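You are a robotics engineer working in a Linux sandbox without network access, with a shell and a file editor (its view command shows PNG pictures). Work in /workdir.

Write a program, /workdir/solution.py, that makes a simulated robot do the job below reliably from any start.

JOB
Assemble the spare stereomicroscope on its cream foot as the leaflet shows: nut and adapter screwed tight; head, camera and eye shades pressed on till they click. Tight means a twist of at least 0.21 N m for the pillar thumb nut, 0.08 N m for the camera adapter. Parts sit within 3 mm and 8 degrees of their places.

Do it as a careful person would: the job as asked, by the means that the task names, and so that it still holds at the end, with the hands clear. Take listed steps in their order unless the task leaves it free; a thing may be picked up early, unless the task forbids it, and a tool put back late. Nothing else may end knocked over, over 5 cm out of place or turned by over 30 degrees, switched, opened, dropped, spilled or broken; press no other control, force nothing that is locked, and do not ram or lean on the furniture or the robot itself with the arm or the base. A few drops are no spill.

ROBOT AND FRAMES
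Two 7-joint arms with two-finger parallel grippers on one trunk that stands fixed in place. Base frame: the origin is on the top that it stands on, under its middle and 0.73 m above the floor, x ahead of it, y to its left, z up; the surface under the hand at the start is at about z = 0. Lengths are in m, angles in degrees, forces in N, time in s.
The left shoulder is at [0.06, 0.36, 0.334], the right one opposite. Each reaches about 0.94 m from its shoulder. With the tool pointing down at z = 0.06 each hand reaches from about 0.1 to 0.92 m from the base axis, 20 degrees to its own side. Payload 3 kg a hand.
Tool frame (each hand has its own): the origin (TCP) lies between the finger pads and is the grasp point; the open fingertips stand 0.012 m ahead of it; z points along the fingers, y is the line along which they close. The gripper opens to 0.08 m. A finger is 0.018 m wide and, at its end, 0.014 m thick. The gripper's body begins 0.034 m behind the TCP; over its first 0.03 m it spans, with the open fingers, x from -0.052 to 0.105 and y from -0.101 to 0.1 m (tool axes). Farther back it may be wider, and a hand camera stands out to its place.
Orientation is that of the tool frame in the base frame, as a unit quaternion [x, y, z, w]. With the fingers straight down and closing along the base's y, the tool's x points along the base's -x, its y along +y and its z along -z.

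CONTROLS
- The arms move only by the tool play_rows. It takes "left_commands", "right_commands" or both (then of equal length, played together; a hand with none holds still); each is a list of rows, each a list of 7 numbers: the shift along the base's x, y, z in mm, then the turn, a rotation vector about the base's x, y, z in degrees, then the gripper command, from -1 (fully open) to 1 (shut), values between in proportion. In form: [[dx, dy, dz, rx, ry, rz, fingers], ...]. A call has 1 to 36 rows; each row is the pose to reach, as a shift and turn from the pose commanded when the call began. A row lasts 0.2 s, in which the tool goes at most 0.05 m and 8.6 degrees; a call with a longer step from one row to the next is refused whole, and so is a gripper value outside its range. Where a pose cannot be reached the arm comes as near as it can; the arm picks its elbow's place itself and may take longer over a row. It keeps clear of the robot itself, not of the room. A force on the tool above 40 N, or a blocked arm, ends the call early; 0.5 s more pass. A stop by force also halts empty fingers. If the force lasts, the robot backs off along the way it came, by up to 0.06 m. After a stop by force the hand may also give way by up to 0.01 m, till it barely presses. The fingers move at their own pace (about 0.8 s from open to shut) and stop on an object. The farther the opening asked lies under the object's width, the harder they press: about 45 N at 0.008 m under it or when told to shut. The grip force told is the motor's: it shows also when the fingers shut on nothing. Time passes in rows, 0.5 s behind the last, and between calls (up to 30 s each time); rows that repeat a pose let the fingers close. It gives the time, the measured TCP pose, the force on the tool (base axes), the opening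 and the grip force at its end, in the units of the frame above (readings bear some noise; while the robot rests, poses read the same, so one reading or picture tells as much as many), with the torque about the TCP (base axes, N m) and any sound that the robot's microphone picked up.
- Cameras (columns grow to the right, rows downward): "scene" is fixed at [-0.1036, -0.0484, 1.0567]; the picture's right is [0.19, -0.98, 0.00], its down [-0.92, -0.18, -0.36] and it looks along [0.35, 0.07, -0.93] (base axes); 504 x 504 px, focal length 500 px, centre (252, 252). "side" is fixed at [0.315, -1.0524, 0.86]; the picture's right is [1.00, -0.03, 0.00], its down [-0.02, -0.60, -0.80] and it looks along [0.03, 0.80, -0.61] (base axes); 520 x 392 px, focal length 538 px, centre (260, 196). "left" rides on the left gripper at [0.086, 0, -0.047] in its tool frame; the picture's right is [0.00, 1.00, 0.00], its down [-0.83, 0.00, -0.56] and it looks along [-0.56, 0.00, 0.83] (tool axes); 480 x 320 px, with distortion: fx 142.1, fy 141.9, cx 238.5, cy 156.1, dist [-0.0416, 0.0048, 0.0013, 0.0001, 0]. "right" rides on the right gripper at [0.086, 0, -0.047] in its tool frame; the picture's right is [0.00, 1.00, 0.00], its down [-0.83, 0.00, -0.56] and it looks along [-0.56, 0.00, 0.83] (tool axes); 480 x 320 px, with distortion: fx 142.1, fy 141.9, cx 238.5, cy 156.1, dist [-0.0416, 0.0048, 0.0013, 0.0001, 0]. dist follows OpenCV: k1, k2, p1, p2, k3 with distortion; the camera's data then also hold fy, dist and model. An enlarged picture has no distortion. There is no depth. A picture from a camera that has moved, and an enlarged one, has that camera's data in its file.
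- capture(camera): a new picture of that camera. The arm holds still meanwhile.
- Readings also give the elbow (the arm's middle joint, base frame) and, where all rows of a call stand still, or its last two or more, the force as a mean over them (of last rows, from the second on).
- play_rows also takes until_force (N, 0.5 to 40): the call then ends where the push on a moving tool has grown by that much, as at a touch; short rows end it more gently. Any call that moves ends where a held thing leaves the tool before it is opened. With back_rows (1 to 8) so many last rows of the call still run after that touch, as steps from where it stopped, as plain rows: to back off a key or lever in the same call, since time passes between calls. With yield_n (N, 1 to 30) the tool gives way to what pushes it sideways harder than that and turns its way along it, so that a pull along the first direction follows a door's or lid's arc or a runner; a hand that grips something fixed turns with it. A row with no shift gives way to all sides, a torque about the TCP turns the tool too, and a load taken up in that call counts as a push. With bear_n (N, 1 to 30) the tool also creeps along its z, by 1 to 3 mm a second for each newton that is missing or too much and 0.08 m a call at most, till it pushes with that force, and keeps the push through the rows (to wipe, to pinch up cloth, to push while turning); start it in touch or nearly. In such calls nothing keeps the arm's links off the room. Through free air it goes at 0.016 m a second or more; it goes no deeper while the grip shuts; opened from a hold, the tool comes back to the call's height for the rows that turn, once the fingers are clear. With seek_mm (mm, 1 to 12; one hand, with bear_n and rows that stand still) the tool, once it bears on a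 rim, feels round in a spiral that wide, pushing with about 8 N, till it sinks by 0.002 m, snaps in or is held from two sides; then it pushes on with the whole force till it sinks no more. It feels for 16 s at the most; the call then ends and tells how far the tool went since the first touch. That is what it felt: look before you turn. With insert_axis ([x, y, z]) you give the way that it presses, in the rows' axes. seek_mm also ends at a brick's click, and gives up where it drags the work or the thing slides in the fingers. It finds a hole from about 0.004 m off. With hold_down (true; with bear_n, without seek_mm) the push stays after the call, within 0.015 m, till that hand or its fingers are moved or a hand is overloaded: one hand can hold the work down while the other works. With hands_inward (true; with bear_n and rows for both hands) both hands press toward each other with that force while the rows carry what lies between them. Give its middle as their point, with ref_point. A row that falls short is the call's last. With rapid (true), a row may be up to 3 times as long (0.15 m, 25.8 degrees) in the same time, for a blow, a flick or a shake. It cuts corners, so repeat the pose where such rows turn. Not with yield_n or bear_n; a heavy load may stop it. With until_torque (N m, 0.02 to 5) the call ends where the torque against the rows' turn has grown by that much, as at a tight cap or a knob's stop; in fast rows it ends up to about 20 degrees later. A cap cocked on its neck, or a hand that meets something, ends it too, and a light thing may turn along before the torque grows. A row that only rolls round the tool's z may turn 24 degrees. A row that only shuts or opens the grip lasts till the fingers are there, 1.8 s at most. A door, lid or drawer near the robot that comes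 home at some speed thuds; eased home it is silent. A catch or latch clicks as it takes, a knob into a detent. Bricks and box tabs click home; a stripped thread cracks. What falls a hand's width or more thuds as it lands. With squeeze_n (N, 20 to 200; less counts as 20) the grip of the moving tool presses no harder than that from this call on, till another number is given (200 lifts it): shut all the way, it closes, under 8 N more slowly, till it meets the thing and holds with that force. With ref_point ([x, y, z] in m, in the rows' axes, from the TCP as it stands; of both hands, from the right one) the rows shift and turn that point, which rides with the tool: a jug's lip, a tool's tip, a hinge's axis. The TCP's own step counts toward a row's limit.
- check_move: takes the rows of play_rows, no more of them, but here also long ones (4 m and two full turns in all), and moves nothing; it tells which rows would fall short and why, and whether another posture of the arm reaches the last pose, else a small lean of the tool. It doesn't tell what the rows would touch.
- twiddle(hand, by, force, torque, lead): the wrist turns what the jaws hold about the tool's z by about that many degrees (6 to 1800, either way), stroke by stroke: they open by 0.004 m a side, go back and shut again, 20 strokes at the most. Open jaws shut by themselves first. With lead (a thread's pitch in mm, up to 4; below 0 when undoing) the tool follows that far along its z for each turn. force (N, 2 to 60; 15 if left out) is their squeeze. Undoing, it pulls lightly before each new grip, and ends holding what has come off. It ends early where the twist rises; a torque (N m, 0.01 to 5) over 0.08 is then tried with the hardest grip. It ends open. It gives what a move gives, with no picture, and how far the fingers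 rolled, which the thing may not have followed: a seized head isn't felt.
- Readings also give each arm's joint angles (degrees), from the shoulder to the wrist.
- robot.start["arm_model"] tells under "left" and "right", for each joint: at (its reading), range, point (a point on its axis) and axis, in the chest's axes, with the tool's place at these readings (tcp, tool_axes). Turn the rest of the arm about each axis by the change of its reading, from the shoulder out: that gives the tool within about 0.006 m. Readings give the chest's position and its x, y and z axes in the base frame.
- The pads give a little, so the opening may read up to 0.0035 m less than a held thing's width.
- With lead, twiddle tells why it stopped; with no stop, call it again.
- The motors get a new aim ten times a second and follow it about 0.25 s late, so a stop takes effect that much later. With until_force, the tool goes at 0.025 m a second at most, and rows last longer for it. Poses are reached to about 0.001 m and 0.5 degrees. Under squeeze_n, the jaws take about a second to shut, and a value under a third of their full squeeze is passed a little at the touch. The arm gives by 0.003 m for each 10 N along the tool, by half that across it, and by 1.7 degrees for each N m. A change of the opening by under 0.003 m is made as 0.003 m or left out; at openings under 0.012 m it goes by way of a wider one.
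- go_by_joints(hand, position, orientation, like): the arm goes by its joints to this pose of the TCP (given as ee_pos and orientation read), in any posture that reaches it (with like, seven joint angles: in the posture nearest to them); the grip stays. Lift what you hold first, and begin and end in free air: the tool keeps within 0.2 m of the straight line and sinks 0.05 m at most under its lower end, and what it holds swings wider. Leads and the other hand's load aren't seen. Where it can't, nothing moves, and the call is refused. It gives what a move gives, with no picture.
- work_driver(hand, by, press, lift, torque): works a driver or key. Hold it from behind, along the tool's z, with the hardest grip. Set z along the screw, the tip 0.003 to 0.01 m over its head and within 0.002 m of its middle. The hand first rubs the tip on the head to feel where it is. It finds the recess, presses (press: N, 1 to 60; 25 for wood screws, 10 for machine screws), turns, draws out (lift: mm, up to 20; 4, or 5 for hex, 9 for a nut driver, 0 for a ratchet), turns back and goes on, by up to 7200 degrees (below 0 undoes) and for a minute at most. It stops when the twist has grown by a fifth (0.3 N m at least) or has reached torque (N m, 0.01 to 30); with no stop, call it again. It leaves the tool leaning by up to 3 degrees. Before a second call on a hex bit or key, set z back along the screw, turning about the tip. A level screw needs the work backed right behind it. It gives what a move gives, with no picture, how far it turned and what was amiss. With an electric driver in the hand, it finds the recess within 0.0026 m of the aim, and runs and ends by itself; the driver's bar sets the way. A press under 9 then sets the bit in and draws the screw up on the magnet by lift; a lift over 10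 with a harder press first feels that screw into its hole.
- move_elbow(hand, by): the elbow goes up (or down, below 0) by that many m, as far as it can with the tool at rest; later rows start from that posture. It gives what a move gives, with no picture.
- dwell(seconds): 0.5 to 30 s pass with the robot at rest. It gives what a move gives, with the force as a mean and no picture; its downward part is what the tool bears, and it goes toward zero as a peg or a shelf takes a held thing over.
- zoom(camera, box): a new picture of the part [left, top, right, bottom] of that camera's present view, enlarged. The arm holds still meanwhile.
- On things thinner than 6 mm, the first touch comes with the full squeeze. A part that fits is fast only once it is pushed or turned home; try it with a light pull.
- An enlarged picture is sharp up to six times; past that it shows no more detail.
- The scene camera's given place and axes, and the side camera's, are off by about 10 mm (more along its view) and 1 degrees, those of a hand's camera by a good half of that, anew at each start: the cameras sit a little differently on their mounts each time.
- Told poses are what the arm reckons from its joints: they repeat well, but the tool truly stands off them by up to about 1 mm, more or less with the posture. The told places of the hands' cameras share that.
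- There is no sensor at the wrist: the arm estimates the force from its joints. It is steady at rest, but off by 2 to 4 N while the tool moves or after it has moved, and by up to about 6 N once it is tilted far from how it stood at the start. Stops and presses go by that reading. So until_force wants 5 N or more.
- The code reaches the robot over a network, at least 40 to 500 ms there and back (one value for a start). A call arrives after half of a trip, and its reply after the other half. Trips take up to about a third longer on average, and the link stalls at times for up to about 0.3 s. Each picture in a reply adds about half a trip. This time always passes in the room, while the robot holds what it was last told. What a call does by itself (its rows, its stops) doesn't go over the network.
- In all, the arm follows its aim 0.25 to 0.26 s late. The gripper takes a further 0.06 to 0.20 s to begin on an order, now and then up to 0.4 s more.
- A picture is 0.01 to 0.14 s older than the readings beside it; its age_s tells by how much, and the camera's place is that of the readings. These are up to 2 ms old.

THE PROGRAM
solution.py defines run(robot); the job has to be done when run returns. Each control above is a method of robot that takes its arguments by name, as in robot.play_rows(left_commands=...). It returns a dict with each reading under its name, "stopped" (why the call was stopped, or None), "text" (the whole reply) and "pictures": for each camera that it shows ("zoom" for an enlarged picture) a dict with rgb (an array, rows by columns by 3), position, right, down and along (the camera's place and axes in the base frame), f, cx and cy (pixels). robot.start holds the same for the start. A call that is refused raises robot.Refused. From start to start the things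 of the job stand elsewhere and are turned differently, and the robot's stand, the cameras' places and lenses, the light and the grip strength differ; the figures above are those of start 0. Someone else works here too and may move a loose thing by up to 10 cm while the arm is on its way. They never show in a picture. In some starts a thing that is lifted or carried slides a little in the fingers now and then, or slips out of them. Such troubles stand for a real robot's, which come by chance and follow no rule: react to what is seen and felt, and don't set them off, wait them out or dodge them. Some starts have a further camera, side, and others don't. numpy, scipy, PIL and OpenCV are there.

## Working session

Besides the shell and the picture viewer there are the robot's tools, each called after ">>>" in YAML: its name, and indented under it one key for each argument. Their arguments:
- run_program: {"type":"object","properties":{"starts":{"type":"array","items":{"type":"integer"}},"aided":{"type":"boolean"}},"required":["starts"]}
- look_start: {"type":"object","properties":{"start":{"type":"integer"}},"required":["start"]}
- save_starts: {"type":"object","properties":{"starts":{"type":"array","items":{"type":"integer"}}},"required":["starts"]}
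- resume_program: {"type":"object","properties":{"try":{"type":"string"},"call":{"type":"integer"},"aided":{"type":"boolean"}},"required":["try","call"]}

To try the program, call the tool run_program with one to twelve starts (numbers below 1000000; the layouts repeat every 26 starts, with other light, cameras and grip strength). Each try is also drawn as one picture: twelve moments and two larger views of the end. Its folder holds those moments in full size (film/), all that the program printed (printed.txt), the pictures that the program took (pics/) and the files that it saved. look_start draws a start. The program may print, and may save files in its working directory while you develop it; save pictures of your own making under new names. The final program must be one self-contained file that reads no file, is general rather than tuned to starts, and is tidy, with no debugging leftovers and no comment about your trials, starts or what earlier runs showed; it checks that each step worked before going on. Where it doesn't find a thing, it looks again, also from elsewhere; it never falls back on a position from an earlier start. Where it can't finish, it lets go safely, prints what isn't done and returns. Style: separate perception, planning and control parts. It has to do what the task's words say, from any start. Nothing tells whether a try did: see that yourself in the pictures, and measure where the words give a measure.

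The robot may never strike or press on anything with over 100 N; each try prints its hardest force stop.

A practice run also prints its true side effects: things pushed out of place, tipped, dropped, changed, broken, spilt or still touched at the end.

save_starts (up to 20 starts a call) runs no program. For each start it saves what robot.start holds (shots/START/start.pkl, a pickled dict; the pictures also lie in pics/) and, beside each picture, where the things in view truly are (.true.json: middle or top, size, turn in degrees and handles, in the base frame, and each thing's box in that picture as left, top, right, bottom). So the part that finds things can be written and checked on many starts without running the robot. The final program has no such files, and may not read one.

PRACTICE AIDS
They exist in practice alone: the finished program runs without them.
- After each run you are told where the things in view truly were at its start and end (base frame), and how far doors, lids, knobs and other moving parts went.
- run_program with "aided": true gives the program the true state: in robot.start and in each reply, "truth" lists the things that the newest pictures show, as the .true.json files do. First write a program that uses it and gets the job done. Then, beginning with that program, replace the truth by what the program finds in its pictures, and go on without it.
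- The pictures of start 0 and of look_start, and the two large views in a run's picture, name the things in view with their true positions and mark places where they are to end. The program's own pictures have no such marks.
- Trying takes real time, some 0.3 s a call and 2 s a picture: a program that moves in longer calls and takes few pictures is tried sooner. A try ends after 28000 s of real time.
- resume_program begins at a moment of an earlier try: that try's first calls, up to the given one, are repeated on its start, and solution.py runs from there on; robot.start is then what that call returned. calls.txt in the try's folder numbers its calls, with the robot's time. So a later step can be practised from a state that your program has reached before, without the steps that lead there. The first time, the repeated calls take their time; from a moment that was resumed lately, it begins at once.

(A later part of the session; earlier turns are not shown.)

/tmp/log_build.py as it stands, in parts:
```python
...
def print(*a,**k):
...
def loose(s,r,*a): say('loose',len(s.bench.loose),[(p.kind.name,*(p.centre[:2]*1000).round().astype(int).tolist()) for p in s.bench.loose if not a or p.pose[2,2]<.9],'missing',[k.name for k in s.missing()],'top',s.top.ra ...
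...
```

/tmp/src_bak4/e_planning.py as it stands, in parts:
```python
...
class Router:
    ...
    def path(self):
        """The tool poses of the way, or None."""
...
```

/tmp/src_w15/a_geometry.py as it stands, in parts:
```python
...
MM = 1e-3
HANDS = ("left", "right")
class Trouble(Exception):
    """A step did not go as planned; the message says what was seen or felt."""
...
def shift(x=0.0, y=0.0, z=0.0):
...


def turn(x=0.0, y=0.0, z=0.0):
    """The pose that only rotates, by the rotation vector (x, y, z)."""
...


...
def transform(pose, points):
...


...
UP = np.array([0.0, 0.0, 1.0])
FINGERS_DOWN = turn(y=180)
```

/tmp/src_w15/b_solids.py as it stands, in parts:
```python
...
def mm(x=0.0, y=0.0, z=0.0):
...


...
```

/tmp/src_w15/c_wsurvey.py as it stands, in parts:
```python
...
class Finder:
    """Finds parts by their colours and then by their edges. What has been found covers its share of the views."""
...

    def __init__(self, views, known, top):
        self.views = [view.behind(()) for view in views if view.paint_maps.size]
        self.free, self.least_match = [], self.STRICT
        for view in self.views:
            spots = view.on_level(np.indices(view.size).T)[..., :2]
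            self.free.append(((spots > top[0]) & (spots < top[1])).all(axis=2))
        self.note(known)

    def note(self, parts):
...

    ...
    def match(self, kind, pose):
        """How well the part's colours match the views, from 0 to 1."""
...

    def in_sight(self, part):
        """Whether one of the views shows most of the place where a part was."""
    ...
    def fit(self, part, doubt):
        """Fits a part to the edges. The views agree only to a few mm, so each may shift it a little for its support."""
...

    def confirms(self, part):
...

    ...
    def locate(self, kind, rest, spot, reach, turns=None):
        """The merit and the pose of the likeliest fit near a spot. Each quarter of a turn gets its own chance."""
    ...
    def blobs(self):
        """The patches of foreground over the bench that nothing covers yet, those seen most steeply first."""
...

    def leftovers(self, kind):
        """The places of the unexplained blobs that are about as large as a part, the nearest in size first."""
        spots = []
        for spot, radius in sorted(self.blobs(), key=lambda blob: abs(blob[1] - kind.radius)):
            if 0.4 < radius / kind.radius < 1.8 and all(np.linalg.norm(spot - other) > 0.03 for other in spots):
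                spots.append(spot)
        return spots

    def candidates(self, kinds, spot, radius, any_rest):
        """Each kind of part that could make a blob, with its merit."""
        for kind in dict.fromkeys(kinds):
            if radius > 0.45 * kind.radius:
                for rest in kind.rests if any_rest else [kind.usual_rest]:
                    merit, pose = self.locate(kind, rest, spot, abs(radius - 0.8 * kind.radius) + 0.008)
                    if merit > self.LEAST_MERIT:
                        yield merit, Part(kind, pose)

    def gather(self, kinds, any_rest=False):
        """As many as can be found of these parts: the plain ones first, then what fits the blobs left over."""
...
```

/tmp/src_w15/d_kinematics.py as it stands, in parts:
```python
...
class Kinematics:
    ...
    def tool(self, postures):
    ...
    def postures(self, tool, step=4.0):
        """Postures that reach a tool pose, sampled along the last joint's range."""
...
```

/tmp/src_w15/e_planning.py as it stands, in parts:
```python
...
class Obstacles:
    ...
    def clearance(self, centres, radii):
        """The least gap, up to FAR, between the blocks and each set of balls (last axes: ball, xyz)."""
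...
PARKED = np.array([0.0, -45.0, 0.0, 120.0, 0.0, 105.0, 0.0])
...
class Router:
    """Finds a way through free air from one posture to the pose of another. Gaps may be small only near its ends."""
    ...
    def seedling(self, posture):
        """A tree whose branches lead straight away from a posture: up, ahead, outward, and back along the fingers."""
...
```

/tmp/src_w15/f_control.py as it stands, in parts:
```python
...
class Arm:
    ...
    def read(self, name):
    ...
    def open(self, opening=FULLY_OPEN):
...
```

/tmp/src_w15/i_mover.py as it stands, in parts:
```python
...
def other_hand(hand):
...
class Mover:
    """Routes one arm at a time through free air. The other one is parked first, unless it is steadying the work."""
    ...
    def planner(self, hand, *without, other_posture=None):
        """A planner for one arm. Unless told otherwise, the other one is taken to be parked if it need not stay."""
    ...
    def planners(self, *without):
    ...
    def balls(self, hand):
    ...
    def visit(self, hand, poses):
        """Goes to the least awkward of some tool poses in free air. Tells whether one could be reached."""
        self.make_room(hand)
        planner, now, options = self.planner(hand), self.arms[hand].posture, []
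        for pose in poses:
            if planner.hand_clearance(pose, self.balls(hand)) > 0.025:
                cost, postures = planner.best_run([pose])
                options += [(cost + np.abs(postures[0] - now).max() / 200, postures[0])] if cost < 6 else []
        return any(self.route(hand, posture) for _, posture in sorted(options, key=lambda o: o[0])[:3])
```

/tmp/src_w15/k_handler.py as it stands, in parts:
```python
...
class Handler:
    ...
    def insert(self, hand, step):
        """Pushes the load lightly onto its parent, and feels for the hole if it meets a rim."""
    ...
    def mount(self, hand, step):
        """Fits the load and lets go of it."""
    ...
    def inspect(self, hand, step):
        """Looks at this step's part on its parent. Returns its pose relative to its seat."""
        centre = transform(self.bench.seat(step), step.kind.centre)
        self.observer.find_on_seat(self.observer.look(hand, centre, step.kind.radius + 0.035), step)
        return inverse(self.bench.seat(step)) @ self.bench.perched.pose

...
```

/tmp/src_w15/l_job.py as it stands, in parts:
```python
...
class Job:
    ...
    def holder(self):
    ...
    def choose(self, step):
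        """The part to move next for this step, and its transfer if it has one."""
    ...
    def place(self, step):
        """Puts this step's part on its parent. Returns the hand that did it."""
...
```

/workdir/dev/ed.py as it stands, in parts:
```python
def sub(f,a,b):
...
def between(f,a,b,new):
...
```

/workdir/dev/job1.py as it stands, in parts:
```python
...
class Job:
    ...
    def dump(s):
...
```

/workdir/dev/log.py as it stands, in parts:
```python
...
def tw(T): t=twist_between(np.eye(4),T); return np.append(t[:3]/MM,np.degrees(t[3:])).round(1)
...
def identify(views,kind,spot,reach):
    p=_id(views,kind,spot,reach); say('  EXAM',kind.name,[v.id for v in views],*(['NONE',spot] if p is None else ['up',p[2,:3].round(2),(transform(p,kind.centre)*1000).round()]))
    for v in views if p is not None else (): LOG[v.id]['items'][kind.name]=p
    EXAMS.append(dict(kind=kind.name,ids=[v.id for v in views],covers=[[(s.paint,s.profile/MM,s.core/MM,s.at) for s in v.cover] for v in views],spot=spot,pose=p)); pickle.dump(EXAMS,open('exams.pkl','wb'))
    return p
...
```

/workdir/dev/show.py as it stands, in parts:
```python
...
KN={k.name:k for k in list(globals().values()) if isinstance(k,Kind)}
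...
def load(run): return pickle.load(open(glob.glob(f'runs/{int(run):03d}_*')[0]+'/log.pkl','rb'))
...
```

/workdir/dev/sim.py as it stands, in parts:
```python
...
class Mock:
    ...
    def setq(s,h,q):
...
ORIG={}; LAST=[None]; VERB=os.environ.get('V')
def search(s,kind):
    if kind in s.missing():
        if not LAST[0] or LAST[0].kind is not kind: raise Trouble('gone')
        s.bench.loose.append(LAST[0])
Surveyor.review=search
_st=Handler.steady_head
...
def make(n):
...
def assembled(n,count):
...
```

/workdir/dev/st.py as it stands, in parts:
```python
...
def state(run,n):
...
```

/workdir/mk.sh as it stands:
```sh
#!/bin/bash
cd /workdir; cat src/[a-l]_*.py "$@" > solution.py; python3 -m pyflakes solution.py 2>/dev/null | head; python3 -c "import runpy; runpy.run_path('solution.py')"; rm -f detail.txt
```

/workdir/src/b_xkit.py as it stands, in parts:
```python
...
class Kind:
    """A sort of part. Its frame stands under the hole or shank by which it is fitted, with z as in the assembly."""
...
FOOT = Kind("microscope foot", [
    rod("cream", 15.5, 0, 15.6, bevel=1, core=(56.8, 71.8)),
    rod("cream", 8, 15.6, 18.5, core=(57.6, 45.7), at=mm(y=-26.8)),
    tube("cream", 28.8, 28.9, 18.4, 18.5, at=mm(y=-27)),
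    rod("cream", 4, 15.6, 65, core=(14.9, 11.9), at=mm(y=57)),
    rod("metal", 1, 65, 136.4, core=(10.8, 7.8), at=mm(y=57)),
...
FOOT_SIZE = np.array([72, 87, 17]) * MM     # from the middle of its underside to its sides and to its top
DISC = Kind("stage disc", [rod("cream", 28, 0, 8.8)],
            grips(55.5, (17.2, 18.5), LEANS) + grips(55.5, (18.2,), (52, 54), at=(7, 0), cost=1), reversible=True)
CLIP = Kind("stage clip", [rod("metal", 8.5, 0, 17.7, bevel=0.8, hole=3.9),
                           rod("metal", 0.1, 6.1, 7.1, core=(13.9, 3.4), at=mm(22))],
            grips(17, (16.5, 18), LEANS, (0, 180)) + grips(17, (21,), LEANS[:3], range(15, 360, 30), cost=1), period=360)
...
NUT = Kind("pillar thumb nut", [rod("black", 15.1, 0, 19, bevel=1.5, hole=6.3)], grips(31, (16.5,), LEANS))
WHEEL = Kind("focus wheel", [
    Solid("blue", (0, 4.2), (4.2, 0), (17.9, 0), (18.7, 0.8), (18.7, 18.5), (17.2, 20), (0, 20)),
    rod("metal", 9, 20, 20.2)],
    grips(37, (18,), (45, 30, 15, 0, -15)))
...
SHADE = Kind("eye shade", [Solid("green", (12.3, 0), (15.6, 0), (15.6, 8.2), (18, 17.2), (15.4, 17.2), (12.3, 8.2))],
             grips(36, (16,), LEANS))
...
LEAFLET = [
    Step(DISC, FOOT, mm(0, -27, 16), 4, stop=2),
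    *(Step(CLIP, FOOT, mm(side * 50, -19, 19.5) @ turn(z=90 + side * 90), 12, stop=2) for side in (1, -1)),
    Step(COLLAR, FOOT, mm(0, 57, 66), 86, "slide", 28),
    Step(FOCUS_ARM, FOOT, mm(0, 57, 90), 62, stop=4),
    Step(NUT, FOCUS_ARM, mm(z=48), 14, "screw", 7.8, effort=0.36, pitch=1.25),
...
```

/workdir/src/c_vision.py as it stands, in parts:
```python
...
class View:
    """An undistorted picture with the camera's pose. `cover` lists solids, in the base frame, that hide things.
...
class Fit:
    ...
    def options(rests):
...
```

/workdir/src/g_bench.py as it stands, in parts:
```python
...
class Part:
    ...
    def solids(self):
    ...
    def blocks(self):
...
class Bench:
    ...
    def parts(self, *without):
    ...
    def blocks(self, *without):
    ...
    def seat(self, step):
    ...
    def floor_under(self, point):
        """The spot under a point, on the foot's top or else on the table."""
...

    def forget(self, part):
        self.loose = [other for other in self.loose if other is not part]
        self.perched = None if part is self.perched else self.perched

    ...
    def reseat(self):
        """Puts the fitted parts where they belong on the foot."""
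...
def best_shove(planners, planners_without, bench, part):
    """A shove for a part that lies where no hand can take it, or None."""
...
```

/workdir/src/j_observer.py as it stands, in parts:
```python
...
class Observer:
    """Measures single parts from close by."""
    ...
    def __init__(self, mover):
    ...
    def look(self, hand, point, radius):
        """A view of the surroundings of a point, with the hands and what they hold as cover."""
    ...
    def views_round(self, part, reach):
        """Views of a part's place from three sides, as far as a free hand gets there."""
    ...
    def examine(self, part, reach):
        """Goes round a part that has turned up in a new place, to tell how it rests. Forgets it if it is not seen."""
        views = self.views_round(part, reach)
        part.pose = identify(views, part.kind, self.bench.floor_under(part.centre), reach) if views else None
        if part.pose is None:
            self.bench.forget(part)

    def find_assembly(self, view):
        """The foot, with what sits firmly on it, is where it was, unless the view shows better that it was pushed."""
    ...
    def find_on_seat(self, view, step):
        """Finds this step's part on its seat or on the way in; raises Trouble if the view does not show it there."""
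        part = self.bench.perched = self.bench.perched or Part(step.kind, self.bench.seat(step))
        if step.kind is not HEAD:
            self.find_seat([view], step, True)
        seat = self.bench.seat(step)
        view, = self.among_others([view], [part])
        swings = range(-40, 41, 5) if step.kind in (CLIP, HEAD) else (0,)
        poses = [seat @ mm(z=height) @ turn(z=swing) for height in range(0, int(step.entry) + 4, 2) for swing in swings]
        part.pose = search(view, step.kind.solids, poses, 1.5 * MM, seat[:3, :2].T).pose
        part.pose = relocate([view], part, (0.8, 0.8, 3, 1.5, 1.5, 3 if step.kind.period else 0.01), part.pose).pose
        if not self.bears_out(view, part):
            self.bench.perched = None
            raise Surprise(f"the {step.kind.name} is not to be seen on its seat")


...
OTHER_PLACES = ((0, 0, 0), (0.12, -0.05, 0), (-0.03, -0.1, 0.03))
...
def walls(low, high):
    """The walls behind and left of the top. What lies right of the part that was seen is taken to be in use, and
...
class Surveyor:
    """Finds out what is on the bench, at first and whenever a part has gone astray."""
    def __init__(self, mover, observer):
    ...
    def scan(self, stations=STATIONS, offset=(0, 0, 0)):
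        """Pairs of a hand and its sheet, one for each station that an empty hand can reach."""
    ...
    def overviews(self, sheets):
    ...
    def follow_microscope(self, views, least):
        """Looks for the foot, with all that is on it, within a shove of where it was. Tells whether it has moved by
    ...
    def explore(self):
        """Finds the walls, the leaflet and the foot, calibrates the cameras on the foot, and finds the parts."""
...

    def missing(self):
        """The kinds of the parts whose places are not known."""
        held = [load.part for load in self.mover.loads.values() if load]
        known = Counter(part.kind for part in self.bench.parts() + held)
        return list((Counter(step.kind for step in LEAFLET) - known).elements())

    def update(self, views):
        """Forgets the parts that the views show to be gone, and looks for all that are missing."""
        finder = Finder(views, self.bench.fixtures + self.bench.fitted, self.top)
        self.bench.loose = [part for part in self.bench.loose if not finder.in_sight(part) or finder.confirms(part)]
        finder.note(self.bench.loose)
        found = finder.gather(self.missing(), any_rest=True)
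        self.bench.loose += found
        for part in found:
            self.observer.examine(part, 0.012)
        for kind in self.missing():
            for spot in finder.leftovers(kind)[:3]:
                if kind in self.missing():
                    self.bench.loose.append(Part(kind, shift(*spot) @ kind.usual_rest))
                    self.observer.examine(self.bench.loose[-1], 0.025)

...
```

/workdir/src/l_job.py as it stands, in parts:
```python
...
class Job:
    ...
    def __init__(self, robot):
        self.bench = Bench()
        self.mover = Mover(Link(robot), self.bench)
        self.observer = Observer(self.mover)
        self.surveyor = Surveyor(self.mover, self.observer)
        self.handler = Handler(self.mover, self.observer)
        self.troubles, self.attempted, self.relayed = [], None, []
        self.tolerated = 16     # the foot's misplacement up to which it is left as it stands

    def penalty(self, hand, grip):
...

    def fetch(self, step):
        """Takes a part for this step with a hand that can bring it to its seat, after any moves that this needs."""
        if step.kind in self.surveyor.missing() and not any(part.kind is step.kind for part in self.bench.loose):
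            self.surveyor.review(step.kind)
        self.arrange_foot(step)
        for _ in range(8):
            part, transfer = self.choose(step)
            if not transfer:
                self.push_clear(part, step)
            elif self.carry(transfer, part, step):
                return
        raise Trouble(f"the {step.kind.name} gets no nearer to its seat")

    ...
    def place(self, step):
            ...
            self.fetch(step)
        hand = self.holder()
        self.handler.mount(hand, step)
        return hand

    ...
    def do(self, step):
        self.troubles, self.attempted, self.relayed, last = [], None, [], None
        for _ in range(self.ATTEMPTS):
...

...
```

```bash
cd /workdir && export OMP_NUM_THREADS=1 OPENBLAS_NUM_THREADS=1 && cat > dev/t_x.py <<'E'
exec(open('/workdir/dev/sim.py').read().split("if __name__=='__main__' and")[0])
n=int(sys.argv[1]); j=assembled(n,16); j.bench.loose=[]; o=j.observer; Observer.among_others=lambda s,v,p:v; m=j.mover
_r=Mover.route
def r(s,h,q):
    q0=s.arms[h].posture; t=time.time(); ok=_r(s,h,q)
    if not ok:
        pl=s.planner(h,other_posture=s.arms[other_hand(h)].posture); R=Router(pl,q0,q,s.balls(h))
        print('NOWAY',h,q0.round(),q.round(),(R.kinematics.tool(R.ends)[:,:3,3]*1000).round().tolist(),'gaps',R.hand_gaps*1000,R.arm_gaps*1000,'seed',[max(map(len,R.seedling(e))) for e in R.ends],'explore',bool(R.explore()),round(time.time()-t,1),flush=True)
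    return ok
Mover.route=r
for x in (.1,-.02,.22,.7):
    row=''
    for y in np.arange(j.surveyor.top[1,1]-.03,-.62,-.11):
        p=Part(SHADE,shift(x,y))
        if Obstacles(j.bench.blocks()).clearance((p.centre+.005*UP)[None],.012)<0: row+='  . '; continue
        try: row+=' %2d '%len(o.views_round(p,.02))
        except Trouble as e:
            row+='  T '
            for h in HANDS: m.link.reading=m.link.robot.setq(h,PARKED); m.arms[h].aim=m.arms[h].pose
    print('%.2f'%x,row,flush=True)
E
python3 -c "
import pickle;print(sorted(pickle.load(open('dev/layouts.pkl','rb'))))"; (timeout 400 python3 dev/t_x.py 4 > /tmp/a.txt 2>&1 & timeout 400 python3 dev/t_x.py 20 > /tmp/b.txt 2>&1; wait); cat /tmp/a.txt /tmp/b.txt | cut -c1-260
```

```text
[0, 1, 2, 3, 4, 5, 6, 7, 8, 9, 10, 11, 12, 14, 20]
0.10   0   .   .   2   2   3   2   2   .   0   1 
NOWAY left [  0. -45.  -0. 120.  -0. 105.  -0.] [ 158.  -40.  -14.  164.  -14.   60. -205.] [[332.0, 360.0, 588.0], [-179.0, 182.0, 265.0]] gaps [58. 58.] [43.41 18.71] seed [13, 3] explore False 22.2
NOWAY left [  0. -45.  -0. 120.  -0. 105.  -0.] [-160.  -69.  -44.  169.  -43.   82. -193.] [[332.0, 360.0, 588.0], [-164.0, 249.0, 265.0]] gaps [58. 58.] [43.41 50.  ] seed [13, 13] explore False 24.1
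NOWAY left [  0. -45.  -0. 120.  -0. 105.  -0.] [ 142.   17.  -51.  159. -136.  -28.  -11.] [[332.0, 360.0, 588.0], [-15.0, 173.0, 84.0]] gaps [58.   27.89] [43.41 27.18] seed [13, 10] explore False 30.1
-0.02   0   .   .   1   2   .   3   .   .   1   1 
0.22   1   2   2   3   3   .   3   2   2   2   1 
0.70   0   1   2   2   2   .   .   .   1   1   0 
0.10   1   2   1   .   2   2   2   2   2   2   .   0   . 
NOWAY left [  0. -45.  -0. 120.  -0. 105.  -0.] [-128.   13.   -4.  154. -144.  -21.   39.] [[333.0, 360.0, 588.0], [-29.0, 597.0, 83.0]] gaps [58.   35.07] [50. 50.] seed [13, 13] explore False 16.1
NOWAY left [  0. -45.  -0. 120.  -0. 105.  -0.] [-107.   16.  -21.  149. -145.  -27.   19.] [[333.0, 360.0, 588.0], [-29.0, 601.0, 83.0]] gaps [58.   23.13] [50.   32.48] seed [13, 6] explore False 17.5
NOWAY left [  0. -45.  -0. 120.  -0. 105.  -0.] [-140.  -23.   12.  168.   20.   44. -145.] [[333.0, 360.0, 588.0], [-114.0, 601.0, 168.0]] gaps [58.   23.13] [50. 50.] seed [13, 13] explore True 10.8
NOWAY left [  0. -45.  -0. 120.  -0. 105.  -0.] [-83. -56. -40. 171. -37.  63. -89.] [[333.0, 360.0, 588.0], [-63.0, 601.0, 239.0]] gaps [58.   23.13] [50.  27.9] seed [13, 13] explore True 1.7
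NOWAY left [  0. -45.  -0. 120.  -0. 105.  -0.] [-133.  -30.   -3.  158.    2.   56. -137.] [[333.0, 360.0, 588.0], [-178.0, 601.0, 265.0]] gaps [58.   23.13] [50. 50.] seed [13, 13] explore True 11.8
NOWAY left [-134.  -39.   -6.  164.   -2.   60. -162.] [ 88. -47.  62. 171.  41.  54. 107.] [[-163.0, 558.0, 265.0], [-114.0, 161.0, 168.0]] gaps [58.   43.12] [50.   20.91] seed [13, 13] explore True 22.1
    LIMIT right [ 164.  -45.  -12.  164.  -10.   64. -195.]
-0.02   0   2   2   .   .   2   .   2   2   .   .   T   . 
0.22   1   3   2   3   2   3   3   3   3   2   2   2   . 
0.70   0   1   1   1   2   2   2   2   2   2   1   1   . 
```

```bash
cd /workdir && grep -l "parking place" runs/*/printed.txt; grep -h "no free way" runs/0[4-7]*/printed.txt | sort | uniq -c; python3 - <<'E'
import sys; sys.path.insert(0,'dev')
from ed import *
sub('src/i_mover.py','''                options += [(cost + np.abs(postures[0] - now).max() / 200, postures[0])] if cost < 6 else []
''','''                if cost < 6 and abs(postures[0][0]) < 115:
                    options.append((cost + np.abs(postures[0] - now).max() / 200, postures[0]))
''')
sub('src/i_mover.py','''"""Goes to the least awkward of some tool poses in free air. Tells whether one could be reached."""''','''"""Goes to the least awkward of some tool poses in free air, without swinging the arm round to the back.
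        Tells whether one could be reached."""''')
between('src/j_observer.py','    def update(self, views):','','''    def try_spot(self, kind, spot):
        """Takes a close look at a spot, if a part of this kind is still missing."""
        if kind in self.missing():
            self.bench.loose.append(Part(kind, shift(*self.bench.floor_under(np.append(spot, 0))) @ kind.usual_rest))
            self.observer.examine(self.bench.loose[-1], 0.025)

    def search_foot(self, views, kind):
        """Looks for a part on the foot's top and close round it."""
        foot = self.bench.foot
        pillar = Part(Kind("pillar", FOOT.solids[3:]), foot.pose)
        finder = Finder(views, self.bench.parts(foot) + [pillar], self.top, Finder.LENIENT)
        for height, reach in ((FOOT_SIZE[2], 0.08), (0, 0.12)):
            merit, pose = max((finder.locate(kind, shift(z=height) @ rest, foot.pose[:2, 3], reach) for rest in kind.rests),
                              key=lambda fit: fit[0])
            if merit > 0:
                self.try_spot(kind, transform(pose, kind.centre)[:2])

    def update(self, views):
        """Forgets the parts that the views show to be gone, and looks for all that are missing."""
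        finder = Finder(views, self.bench.fixtures + self.bench.fitted, self.top)
        self.bench.loose = [part for part in self.bench.loose if not finder.in_sight(part) or finder.confirms(part)]
        finder.note(self.bench.loose)
        found = finder.gather(self.missing(), any_rest=True)
        self.bench.loose += found
        for part in found:
            self.observer.examine(part, 0.012)
        for kind in dict.fromkeys(self.missing()):
            for spot in finder.leftovers(kind)[:3]:
                self.try_spot(kind, spot)
            if kind in self.missing():
                self.search_foot(views, kind)

    def review(self):
        """Scans the table again, each time from other places."""
        views = self.overviews(self.scan(offset=next(self.places)))
        if views:
            self.follow_microscope(views, 6 * MM)
            self.update(views)


''')
sub('src/c_wsurvey.py','''    def __init__(self, views, known, top):''','''    def __init__(self, views, known, top, least_match=STRICT):''')
sub('src/c_wsurvey.py','''self.free, self.least_match = [], self.STRICT''','''self.free, self.least_match = [], least_match''')
between('src/c_wsurvey.py','    def leftovers(self, kind):','    def candidates(','''    def leftovers(self, kind):
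        """The places of the unexplained blobs that are about as large as a part, those most like it in colour first."""
        spots = []
        for spot, radius in self.blobs():
            if 0.3 < radius / kind.radius < 2 and all(np.linalg.norm(spot - other) > 0.03 for other in spots):
                spots.append(spot)
        poses = [self.scan(kind, [shift(*spot) @ rest for rest in kind.rests], 0.012, 0.004) for spot in spots]
        return [transform(pose, kind.centre)[:2] for pose in sorted(poses, key=lambda pose: -self.match(kind, pose))]

''')
sub('src/k_handler.py','''        centre = transform(self.bench.seat(step), step.kind.centre)
        self.observer.find_on_seat(self.observer.look(hand, centre, step.kind.radius + 0.035), step)
''','''        self.bench.perched = self.bench.perched or Part(step.kind, self.bench.seat(step))
        self.observer.find_assembly(self.observer.look(hand, self.bench.perched.centre - 0.02 * UP, 0.1))
        centre = transform(self.bench.seat(step), step.kind.centre)
        self.observer.find_on_seat(self.observer.look(hand, centre, step.kind.radius + 0.035), step)
''')
sub('src/l_job.py','''    def fetch(self, step):''','''    def search(self, step):
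        """Scans the table till there is a part to go on with. One that has been at its seat and is nowhere on the
        table is taken to be still there, till a close look tells otherwise."""
        for _ in OTHER_PLACES:
            self.surveyor.review()
            if self.offered and step.kind in self.surveyor.missing() and not (self.holder() or self.bench.perched):
                self.bench.perched, self.offered = Part(step.kind, self.bench.seat(step)), False
            if self.at_hand(step):
                return
        raise Trouble(f"the {step.kind.name} is not to be seen anywhere")

    def at_hand(self, step):
        """Whether the place of a part for this step is known."""
        known = self.bench.loose + [self.bench.perched]
        return step.kind not in self.surveyor.missing() or any(part and part.kind is step.kind for part in known)

    def fetch(self, step):''')
sub('src/l_job.py','''        if step.kind in self.surveyor.missing() and not any(part.kind is step.kind for part in self.bench.loose):
            self.surveyor.review(step.kind)
''','''        if not self.at_hand(step):
            self.search(step)
''')
sub('src/l_job.py','''            self.surveyor.review(step.kind)
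        hand = self.holder()''','''            self.search(step)
        hand = self.holder()''')
sub('src/l_job.py','''        hand = self.holder()
        self.handler.mount(hand, step)''','''        hand, self.offered = self.holder(), True
        self.handler.mount(hand, step)''')
sub('src/l_job.py','''        self.troubles, self.attempted, self.relayed, last = [], None, [], None''','''        self.troubles, self.attempted, self.relayed, self.offered, last = [], None, [], False, None''')
sub('src/l_job.py','''        self.troubles, self.attempted, self.relayed = [], None, []
''','''        self.troubles, self.attempted, self.relayed = [], None, []
        self.offered = False    # whether the present step's part has been taken toward its seat
''')
sub('dev/sim.py','''def search(s,kind):
    if kind in s.missing():
        if not LAST[0] or LAST[0].kind is not kind: raise Trouble('gone')
        s.bench.loose.append(LAST[0])
''','''def search(s):
    if LAST[0] and LAST[0].kind in s.missing(): s.bench.loose.append(LAST[0])
''')
E
sed -n 1,40p src/a_geometry.py | head -60
```

```text
runs/040_start4/printed.txt
      2 eyepiece: the left arm has no free way
      1 focus wheel: the left arm has no free way to its parking place
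"""Assembles the stereomicroscope on its foot, in the leaflet's order.

Perception fits solid models of the parts to the hand cameras' pictures. Planning chooses hands, grips and routes
among what was found. Control plays them, and checks each step by look, feel and sound before the job goes on.
"""
import copy
import itertools
from collections import Counter
from contextlib import suppress
from dataclasses import dataclass, field, replace
from functools import cache, cached_property

import cv2
import numpy as np
from scipy.optimize import least_squares
from scipy.spatial import ConvexHull
from scipy.spatial.transform import Rotation

MM = 1e-3
HANDS = ("left", "right")


class Trouble(Exception):
    """A step did not go as planned; the message says what was seen or felt."""


class Surprise(Trouble):
    """A trouble which shows that the things on the bench are not all where they were thought to be."""


# ======================================================================================
# Geometry: a pose is a 4 x 4 matrix, lengths are in m, angles in degrees
# ======================================================================================

def shift(x=0.0, y=0.0, z=0.0):
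    pose = np.eye(4)
    pose[:3, 3] = x, y, z
    return pose
```

```bash
cd /workdir && export OMP_NUM_THREADS=1 OPENBLAS_NUM_THREADS=1 && python3 - <<'E'
import sys; sys.path.insert(0,'dev')
from ed import *
between('src/l_job.py','    def search(self, step):','    def fetch(self, step):','''    def at_hand(self, step):
        """Whether the place of a part for this step is known."""
        return any(part.kind is step.kind and part not in self.bench.fitted for part in self.surveyor.known())

    def search(self, step):
        """Scans the table till there is a part to go on with. One that has been at its seat and is nowhere on the
        table is taken to be still there, till a close look tells otherwise."""
        for _ in OTHER_PLACES:
            self.surveyor.review()
            if self.offered and step.kind in self.surveyor.missing() and not (self.holder() or self.bench.perched):
                self.offered = not self.at_hand(step)
                self.bench.perched = Part(step.kind, self.bench.seat(step))
            if self.at_hand(step):
                return
        raise Trouble(f"the {step.kind.name} is not to be seen anywhere")

''')
between('src/j_observer.py','    def missing(self):','    def try_spot(','''    def known(self):
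        return self.bench.parts() + [load.part for load in self.mover.loads.values() if load]

    def missing(self):
        """The kinds of the parts whose places are not known."""
        return list((Counter(step.kind for step in LEAFLET) - Counter(part.kind for part in self.known())).elements())

''')
sub('src/j_observer.py','''        if part.pose is None:
            self.bench.forget(part)
''','''        if part.pose is None or self.bench.inside_another(part):
            self.bench.forget(part)
''')
sub('src/g_bench.py','''    def forget(self, part):''','''    def inside_another(self, part):
        middle = transform(part.pose, part.kind.mass_centre)
        return Obstacles([block for other in self.parts(part) for block in other.blocks]).clearance(middle[None], 0) < -4 * MM

    def forget(self, part):''')
sub('dev/log.py',"spot=spot,pose=p))","spot=spot[:2],pose=p))")
E
cat > dev/t_x.py <<'E'
exec(open('/workdir/dev/sim.py').read().split("if __name__=='__main__' and")[0])
d='runs/075_start119'; L=pickle.load(open(d+'/log.pkl','rb')); S=pickle.load(open(d+'/state.pkl','rb'))
j=make(0); b=j.bench; j.surveyor.top=S['top']; b.room=walls(*S['top']); b.fixtures=[Part(KN[k],p) for k,p in S['fixtures']]; b.fitted=[Part(KN[k],p) for k,p in S['fitted']]; b.loose=[]
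def view(i):
    e=dict(L[i]); e['rgb']=cv2.imdecode(e['jpg'],1); return View(e,e['pose'],(),e['wood'])
V=[view(i) for i in range(229,235)]
F=Finder(V,b.fixtures+b.fitted,S['top'])
for k in (SHADE,NUT,CLIP,DISC,WHEEL):
    t=time.time(); sp=F.leftovers(k)
    print(k.name,[(*(s*1000).round().astype(int).tolist(),round(float(F.match(k,F.scan(k,[shift(*s)@r for r in k.rests],.004,.004))),2)) for s in sp[:7]],round(time.time()-t,1))
    Surveyor.try_spot=lambda s,k,spot: print('   try',spot.round(3))
    t=time.time(); j.surveyor.search_foot(V,k); print('   ',round(time.time()-t,1))
p=Part(SHADE,pickle.load(open('/tmp/lean.pkl','rb'))); b.loose=[p]; print('inside',b.inside_another(p))
t=time.time(); part,T=j.choose(LEAFLET[17]); print(T and (T.hand,T.cost,tw(T.grip.tool@FINGERS_DOWN),T.place.dock.fall is not None),time.time()-t)
print(best_shove(j.mover.planners(),j.mover.planners(p),b,p))
E
python3 dev/t_x.py 2>&1 | cut -c1-250
```

```text
eye shade [(511, -178, 0.59), (56, 432, 0.5), (16, -502, 0.27), (486, 189, 0.28), (487, 107, 0.26), (138, 526, 0.21), (244, -619, 0.03)] 0.2
   try [ 0.34 -0.04]
   try [ 0.34 -0.03]
    4.8
pillar thumb nut [(511, -174, 0.43), (20, -526, 0.3), (471, 83, 0.27), (134, 526, 0.3), (131, -483, 0.21), (486, 189, 0.24), (244, -619, 0.21)] 0.1
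   try [ 0.38 -0.02]
   try [ 0.39 -0.  ]
    4.7
stage clip [(28, -526, 0.53), (60, 432, 0.52), (511, -166, 0.4), (471, 107, 0.24), (486, 189, 0.35), (138, 526, 0.27), (485, 327, 0.14)] 0.2
   try [0.3  0.03]
   try [0.3  0.03]
    42.6
stage disc [(56, 432, 0.5), (511, -166, 0.48), (32, -514, 0.36), (487, 107, 0.28), (122, 526, 0.28), (486, 189, 0.3), (477, 307, 0.09)] 0.1
   try [0.3  0.01]
   try [0.3  0.01]
    4.9
focus wheel [(56, 432, 0.5), (511, -166, 0.42), (16, -502, 0.26), (463, 99, 0.22), (486, 189, 0.24), (142, 526, 0.23), (465, 319, 0.05)] 0.2
   try [ 0.34 -0.04]
   try [ 0.34 -0.03]
    5.1
inside False
('right', np.float64(13.70608357272241), array([ 12.9,  -0. ,  -6.7,   0. , 140. ,   0. ]), True) 12.90270209312439
None
```

```bash
cd /workdir && python3 - <<'E'
import sys; sys.path.insert(0,'dev')
from ed import *
sub('src/c_wsurvey.py','''    def __init__(self, views, known, top, least_match=STRICT):''','''    def __init__(self, views, known, top):''')
sub('src/c_wsurvey.py','''self.free, self.least_match = [], least_match''','''self.free, self.least_match = [], self.STRICT''')
sub('src/j_observer.py',''', self.top, Finder.LENIENT)''',''', self.top)''')
E
cat dev/prep.py; echo ----; cat dev/few.py; echo ----; ls dev; grep -n "== step 17\|!! eye shade" runs/075_start119/detail.txt | head -3; sed -n 600,612p runs/075_start119/detail.txt | cut -c1-200; grep -n "== step 7" -A3 runs/075_start124/detail.txt | cut -c1-200;  sed -n 350,360p runs/075_start124/detail.txt | cut -c1-200; head -3 runs/075_start119/calls.txt | cut -c1-200
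```

```text
Job.run=lambda s: s.prepare()
----
Job.ATTEMPTS=3
----
addlay.py
ba.pkl
ba.py
base0.py
base1.py
cache.py
cor0.pkl
cover.py
d.sh
drop.py
ed.py
emb.py
emb_out.py
exam.py
exp.py
exp1.py
exp_collect.py
exp_probe.py
exp_survey.py
exp_under.py
few.py
find_all.sh
fs.py
job1.py
layouts.pkl
lib.py
loads.pkl
loads.py
log.py
mc.py
mc_base.py
mock.py
only_survey.py
pic.py
posmap.py
prb.py
prep.py
probe.py
probe_data.pkl
rect.py
s.sh
shapes.txt
shapes0.py
show.py
shv.py
sim.py
sim_all.sh
st.py
stand.py
sv.py
swv.py
t.py
t_dbg.py
t_easel.py
t_exam.py
t_find.py
t_guard.py
t_h.py
t_kin.py
t_ld.py
t_load.py
t_match.py
t_merit.py
t_mount.py
t_mv.py
t_null.py
t_probe.py
t_probe2.py
t_probe3.py
t_rests.py
t_room.py
t_route.py
t_spare.py
t_x.py
t_y.py
vis.py
why.py
yawmap.py
580:!! eye shade: the right arm was held up: stopped in row 6 (right hand): the held thing left the tool; the commanded pose is now the measured one
613:== step 17 eye shade call 887 t 1665.2 foot [369.9 -15.3 -75.3] head 0.3
617:!! eye shade: the eye shade is not where it was
    v172 find_fitted eyepiece [ 0.8 -0.3 -0.   0.1 -0.   0. ] 0.45 
    v173 find_load eye shade [ 0.  -0.  -0.  -0.   0.2 -0. ] 0.64 
    v173 find_load eye shade [-0.3 -0.8 -0.3 -0.   0.4 -0. ] 0.63 
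    v173 find_load eye shade [-0.3 -0.7 -0.3 -0.   0.4 -0. ] 0.63 
    v173 find_load eye shade [-0.3 -0.7 -0.3 -0.   0.4 -0. ] 0.63 
  LOAD 173 eye shade [-0.4 -0.8 -0.2  0.   0.1  0. ] truth-est 
    v174 find_fitted binocular head [ 0.1  0.2 -0.1  0.   0.   0.3] 0.58 
    v174 find_fitted eyepiece [-0.4 -0.1 -0.2  0.2 -0.3  0. ] 0.52 
    feel 882 7 HALT [ 0.5  0.2  1.4 -0.2 -0.   0.2] [-3.2 -4.2  1.4]
    feel 883 7 HALT [ 0.6  0.1  1.4 -0.   0.1  0.3] [-2.7 -3.8  1.6]
    feel 884 10.0 HALT [ 0.5  0.3  1.3  0.  -0.1  0.1] [-2.5 -5.   0.9]
      # 885 play_rows  {'heard': 'snap'}
    feel 885 14.0 HALT [ 0.8  0.4  0.7  0.1 -0.3 -0.3] [-0.8 -4.9 -1.1]
329:== step 7 focus wheel call 676 t 1287.9 foot [364.2 151.3  97.7] head 0.0
330-  pick left [346. 369.  10.] up 1.00 grip [ 0.  0. 18.  0. 45.  0.] cost 4.5 0.0 2.2 [-11.   5.  -3. 151.  23.  67.  13.] [  71.   29.    1.  124.  -47.   88. -133.]
331-    v103 find_loose focus wheel [ 0.9 -0.6 -0.4 -0.   0.  -0. ] 0.82 
332-    v103 bears_out focus wheel [ 0.   0.  -0.8 -0.   0.  -0. ] 0.82 col 0.93
    v108 find_fitted focus arm [ 1.   0.9 -0.3  0.  -0.1  1. ] 0.66 
    feel 699 7 HALT [-0.2 -0.8 12.   0.1  0.1  0. ] [ 1.5 -0.4  1.6]
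    feel 700 7 HALT [-0.8 -0.6 11.1  0.1  0.4  0.1] [1.2 0.2 1.5]
      # 701 play_rows stopped in row 2 (left hand): it sank and bears again, or is held from two sides; the commanded pose is now the measured one {'the left tool went since the first touch': [-0.0044
    seek 701 [ 2.1  1.  -6.5 -0.6  0.8 -0.3] [ 0.4 -1.2  2.7]
    feel 702 7 free [ 2.2  0.9 -5.6 -0.3 -0.   0.1] [-5.3 -0.6  3.4]
    v109 find_fitted focus arm [ 0.3  0.7 -0.   0.  -0.   0.4] 0.43 
    v109 find_on_seat focus wheel [ 0.4  0.3  0.7  0.2 -0.   0. ] 0.37 
    v109 bears_out focus wheel [-0.   0.   0.   0.   0.   0.1] 0.36 col 0.77
  ON SEAT focus wheel [-0.1  1.8  4.7  0.2 -0.   0. ]
!! focus wheel: the focus wheel sits 5 mm high and 0 degrees off
1 1.6 s play_rows
2 3.2 s play_rows
3 4.9 s play_rows
```

```bash
cd /workdir && sed -n 700,708p runs/075_start124/calls.txt; sed -n 885,889p runs/075_start119/calls.txt; cat > dev/res.py <<'E'

# development only: goes on from a moment of an earlier try
RES=pickle.load(open('/workdir/dev/res.pkl','rb'))
_jinit=Job.__init__
def jinit(s,robot):
    now=robot.start
    class R:
        start=RES['start']
        def __getattr__(r,k): return getattr(robot,k)
    _jinit(s,R()); s.mover.link.reading=now
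    for a in s.mover.arms.values(): a.aim=a.pose
Job.__init__=jinit
def prepare(s):
    KN={k.name:k for k in list(globals().values()) if isinstance(k,Kind)}; S=RES['state']; b=s.bench; n=RES['step']
    s.surveyor.top=S['top']; b.room=walls(*S['top']); P=lambda L:[Part(KN[k],p) for k,p in L]
    b.fixtures=P(S['fixtures']); b.fitted=P(S['fitted'])[:n+1]; b.loose=P(RES.get('loose',[]))
    if 'foot' in RES: x,y,a=RES['foot']; b.foot.pose=mm(x,y)@turn(z=a)
    b.reseat(); s.tolerated=1e9
    for h,c in s.observer.cameras.items(): c.correction=S['cor'][h]; c.wood=RES['wood']
    exec(RES.get('first',''),dict(globals(),s=s))
Job.prepare=prepare
_do=Job.do
Job.do=lambda s,step: RES['step']<=LEAFLET.index(step)<RES.get('end',99) and _do(s,step)
if 'end' in RES: Job.centre_head=lambda s:None
E
cat > dev/mkres.py <<'E'
import pickle,glob
def mk(run,start,step,**kw):
    d=f'/workdir/runs/{run:03d}_start{start}'; S=pickle.load(open(d+'/state.pkl','rb')); L=pickle.load(open(d+'/log.pkl','rb'))
    if kw.get('loose')=='end': kw['loose']=S['loose']
    pickle.dump(dict(start=pickle.load(open(f'/workdir/shots/{start}/start.pkl','rb')),state=S,wood=L[-1]['wood'],step=step,**kw),open('/workdir/dev/res.pkl','wb'))
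E
echo
```

```text
700 1335.7 s play_rows
701 1354.4 s play_rows
702 1355.5 s play_rows
703 1357.0 s play_rows
704 1359.1 s play_rows
705 1359.3 s zoom
706 1365.5 s play_rows
707 1370.8 s play_rows
708 1372.3 s go_by_joints
885 1662.4 s play_rows
886 1663.4 s play_rows
887 1665.2 s play_rows
888 1671.2 s play_rows
889 1672.6 s go_by_joints
```

>>> save_starts:
  starts: [119,124]

```text
shots/119: start.pkl, pics/000_scene.true.json, pics/000_right.true.json, pics/000_left.true.json, pics/000_side.true.json
shots/124: start.pkl, pics/000_scene.true.json, pics/000_right.true.json, pics/000_left.true.json, pics/000_side.true.json
```

```bash
cd /workdir && python3 -c "
import sys; sys.path.insert(0,'dev')
from mkres import mk; mk(75,119,17)" && ./mk.sh dev/log.py dev/res.py
```

```text
(no output)
```

>>> resume_program:
  try: "075_start119"
  call: 887
  aided: true

```text
start 119: the program ran to its end; ended at 2174 s after 325 calls; force stops 0; side effects: none; picture: runs/077_start119/film.png
truly, at the start (base frame, m): microscope foot middle [0.37, -0.016, 0.076], turned -75.0 degrees; stage disc middle [0.281, 0.187, 0.005], turned -94.0 degrees; stage clip middle [0.334, 0.277, 0.009], turned -178.0 degrees; stage clip middle [0.143, 0.244, 0.009], turned -178.0 degrees; stop collar middle [0.516, 0.296, 0.012], turned 106.0 degrees; focus arm middle [0.44, 0.163, 0.024], turned 4.0 degrees; blue focus wheel middle [0.162, 0.132, 0.01], turned 43.0 degrees; blue focus wheel middle [0.314, 0.369, 0.01], turned 23.0 degrees; yellow-banded light ring middle [0.185, 0.011, 0.018], turned -77.0 degrees; zoom objective middle [0.266, -0.251, 0.044], turned -74.0 degrees; ribbed zoom ring middle [0.159, -0.261, 0.01], turned 23.0 degrees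; eyepiece middle [0.446, -0.347, 0.025], turned -33.0 degrees; eyepiece middle [0.318, -0.394, 0.025], turned 16.0 degrees; pillar thumb nut middle [0.351, 0.185, 0.01], turned 175.0 degrees; binocular head middle [0.392, -0.234, 0.035], turned 8.0 degrees; camera adapter middle [0.195, -0.073, 0.015], turned -107.0 degrees
truly, at the end (base frame, m): microscope foot middle [0.37, -0.016, 0.076], turned -75.0 degrees; stage disc middle [0.344, -0.024, 0.021], turned -165.0 degrees; stage clip middle [0.361, -0.056, 0.029], turned 105.0 degrees; stage clip middle [0.342, 0.014, 0.029], turned -76.0 degrees; stop collar middle [0.425, -0.002, 0.078], turned 105.0 degrees; focus arm middle [0.379, -0.014, 0.114], turned -75.0 degrees; blue focus wheel middle [0.433, -0.033, 0.116], turned -165.0 degrees; blue focus wheel middle [0.417, 0.029, 0.116], turned 15.0 degrees; yellow-banded light ring middle [0.344, -0.024, 0.12], turned 60.0 degrees; zoom objective middle [0.344, -0.023, 0.138], turned -30.0 degrees; ribbed zoom ring middle [0.344, -0.024, 0.158], turned 4.0 degrees; eyepiece middle [0.319, -0.061, 0.236], turned 60.0 degrees; eyepiece middle [0.304, -0.003, 0.236], turned -87.0 degrees; pillar thumb nut middle [0.425, -0.002, 0.147], turned 64.0 degrees; binocular head middle [0.337, -0.025, 0.203], turned -75.0 degrees; camera adapter middle [0.356, -0.02, 0.229], turned -150.0 degrees
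eye shade: the fingers closed to 0 mm, which does not fit the eye shade
eye shade: the eye shade is not where it was
The microscope is assembled.
calls 325 t 2173.7 cpu 106
```

```bash
cd /workdir && grep -v "ROUTE\|find_load\|find_fitted" runs/077_start119/detail.txt | cut -c1-190 | head -70
```

```text
== step 17 eye shade call 0 t 1665.2 foot [369.9 -15.3 -75.3] head 0.0
follow False [369.9 -15.3   0.    0.    0.  -75.3]
  EXAM eye shade [5, 6, 7] up [-0.72 -0.12 -0.68] [ 509. -178.   19.]
loose 1 [('eye shade', 509, -178)] missing [] top [-0.05 -0.62  0.73  0.54] easel [array([508.5,   8.2,   2.1])]
  pick right [ 509. -178.   19.] up -0.68 grip [ 12.9  -0.   -6.7   0.  140.    0. ] cost 13.5 3.1 0.2 [ -22.    9.   43.  150.    9.   10. -145.] [57. 38.  3. 99. 35. 90. 29.]
    v8 find_loose eye shade [ 0.3 -0.1 -0.   0.   0.   1.9] 0.53 
    v8 bears_out eye shade [-0.   0.  -0.1  0.   0.   0. ] 0.53 col 0.96
    v9 find_loose eye shade [-0.   0.  -0.2  0.   0.1  0.2] 0.43 
    v9 bears_out eye shade [-0.1 -0.  -0.1  0.   0.1  0. ] 0.38 col 0.97
    feel 80 8 free [-0.4 -0.1  0.7 -0.2  0.1 -0. ] [ 0.2 -1.1 -0.5]
    closed 81 0.0 23.9
!! eye shade: the fingers closed to 0 mm, which does not fit the eye shade
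follow False [369.9 -15.3   0.    0.    0.  -75.3]
loose 1 [('eye shade', 509, -178)] missing [] top [-0.05 -0.62  0.73  0.54] easel [array([508.5,   8.2,   2.1])]
  pick left [ 509. -178.   19.] up -0.68 grip [ 11.5  -0.   -8.9   0.  130.    0. ] cost 14.5 3.6 0.3 [  63.   53.  -13.   66.    1.   74. -147.] [ 75.   4.  -1. 151. -24.  70. -13.]
    v15 find_loose eye shade [ -7.8 -13.9   0.    0.    0.   12.3] 0.17 
    v15 bears_out eye shade [-0.  0.  0.  0.  0.  0.] 0.18 col 0.18
!! eye shade: the eye shade is not where it was
follow False [369.9 -15.3   0.    0.    0.  -75.3]
  EXAM eye shade [22, 23, 24] up [ 0. -0. -1.] [ 502. -158.    9.]
loose 1 [('eye shade', 502, -158)] missing [] top [-0.05 -0.62  0.73  0.54] easel [array([508.5,   8.2,   2.1])]
  pick right [ 502. -158.    9.] up -1.00 grip [  6.8  -0.  -10.2   0.  160.    0. ] cost 10.9 0.2 0.2 [ 33.   9. -14. 152. -32.  -1.  37.] [ 57.  37.   3. 101.  35.  90.  29.]
    v25 find_loose eye shade [ 0.3 -0.3 -0.1 -0.   0.   0. ] 0.6 
    v25 bears_out eye shade [ 0.1  0.  -0.2 -0.   0.1  0. ] 0.6 col 0.95
    v26 find_loose eye shade [ 0.2  0.1 -0.3 -0.  -0.   0. ] 0.46 
    v26 bears_out eye shade [-0.5 -0.3  0.1  0.  -0.2  0. ] 0.42 col 0.97
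    feel 229 8 free [-0.1 -0.  -0.3  0.1  0.   0.1] [ 0.7 -2.2 -0.2]
    closed 230 29.0 29.6
  set down right [ 202.1  140.    21.1    0.  -102.     0. ]
  LOAD 27 eye shade [-0.8 -0.4 -2.2 -0.2  1.   0.1] truth-est 
    feel 237 6 HALT [-153.  -206.7 -122.3   46.6  -43.2   84.3] [-0.9 -2.7 -0.9]
    feel 238 6 HALT [-153.2 -206.9 -123.4   46.7  -43.1   84.2] [-1.5 -2.7 -2. ]
  pick right [200. 140.  17.] up 0.14 grip [-2.1  0.  14.2  0.  70.   0. ] cost 4.9 0.3 0.1 [ 66.  15.   8. 137. -31.  25.  87.] [ 74.  10.  -4. 112. -17. 114.  13.]
    v28 find_loose eye shade [-4.9 -0.7 -0.1 -0.   0.  -0.7] 0.61 
    v28 bears_out eye shade [ 0.1  0.  -0.2 -0.   0.  -0. ] 0.62 col 0.97
    v29 find_loose eye shade [ 0.2  0.  -0.2 -0.   0.  -0. ] 0.6 
    v29 bears_out eye shade [ 0.1  0.  -0.1 -0.   0.  -0. ] 0.6 col 0.96
    feel 248 8 free [ 0.1  0.1 -0.1  0.2 -0.4  0.1] [ 0.7 -1.6  0.1]
    closed 249 34.0 30.3
  LOAD 30 eye shade [-0.1  0.2  0.4  0.  -0.1  0. ] truth-est 
    v31 find_assembly assembly [ 0.6 -0.3 -0.   0.   0.  -0. ] 0.61 
    v31 find_assembly assembly [ 1.2 -0.2 -0.   0.   0.  -0. ] 0.61 
  LOAD 32 eye shade [-0.2  0.2  0.5  0.   0.2  0.1] truth-est 
    feel 260 7 HALT [ 0.7  0.3  2.2 -0.2  0.2 -0.3] [ 0.2 -1.4 -0.3]
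    feel 261 7 HALT [ 0.9  0.4  2.  -0.   0.3 -0.2] [-0.6 -2.6 -2. ]
    feel 262 10.0 HALT [1.  0.  1.9 0.  0.1 0.1] [-1.3 -0.5  1. ]
      # 263 play_rows  {'heard': 'snap'}
    feel 263 14.0 HALT [ 1.  -0.   0.9  0.1 -0.4 -0.1] [ 0.4 -1.7 -0.5]
    v34 find_assembly assembly [-0.6 -0.8 -0.   0.  -0.   0. ] 0.51 
    v34 find_assembly assembly [-0.6 -1.  -0.   0.  -0.   0. ] 0.52 
    v34 head_offset microscope foot [-0.  -0.2  0.   0.  -0.   0. ] 0.68 
    v35 find_assembly assembly [ 0.2  1.   0.  -0.   0.   0. ] 0.55 
    v35 find_assembly assembly [0.4 1.1 0.  0.  0.  0.2] 0.53 
    v35 head_offset microscope foot [-0.   0.1  0.   0.   0.   0.1] 0.68 
HEAD OFFSET [0.4 2.5 0.  0.  0.  0.5]
  steady right [ 38.    0.   25.  127.3  -0.  127.3] 1.1 [ -13.   14.   21.  150.   81.   88. -163.]
    feel 297 7 free [ 0.5 -0.6 -1.1  0.  -0.  -0. ] [-0.9 -5.3 -4. ]
    closed 298 57.6 29.9
    v36 find_assembly assembly [ 0.  -0.9 -0.   0.   0.  -0. ] 0.5 
    v36 find_assembly assembly [-0.  -1.3 -0.   0.  -0.  -0.2] 0.52 
    v36 head_offset microscope foot [-0.  -0.2  0.   0.  -0.  -0.1] 0.65 
    v37 find_assembly assembly [0.2 0.9 0.  0.  0.  0. ] 0.54 
    v37 find_assembly assembly [ 0.4  0.9 -0.   0.   0.   0.2] 0.55 
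    v37 head_offset microscope foot [-0.   0.1  0.   0.   0.   0.1] 0.65 
HEAD OFFSET [0.8 0.6 0.  0.  0.  0.2]
!! The microscope is assembled.
!! calls 325 t 2173.7 cpu 106
```

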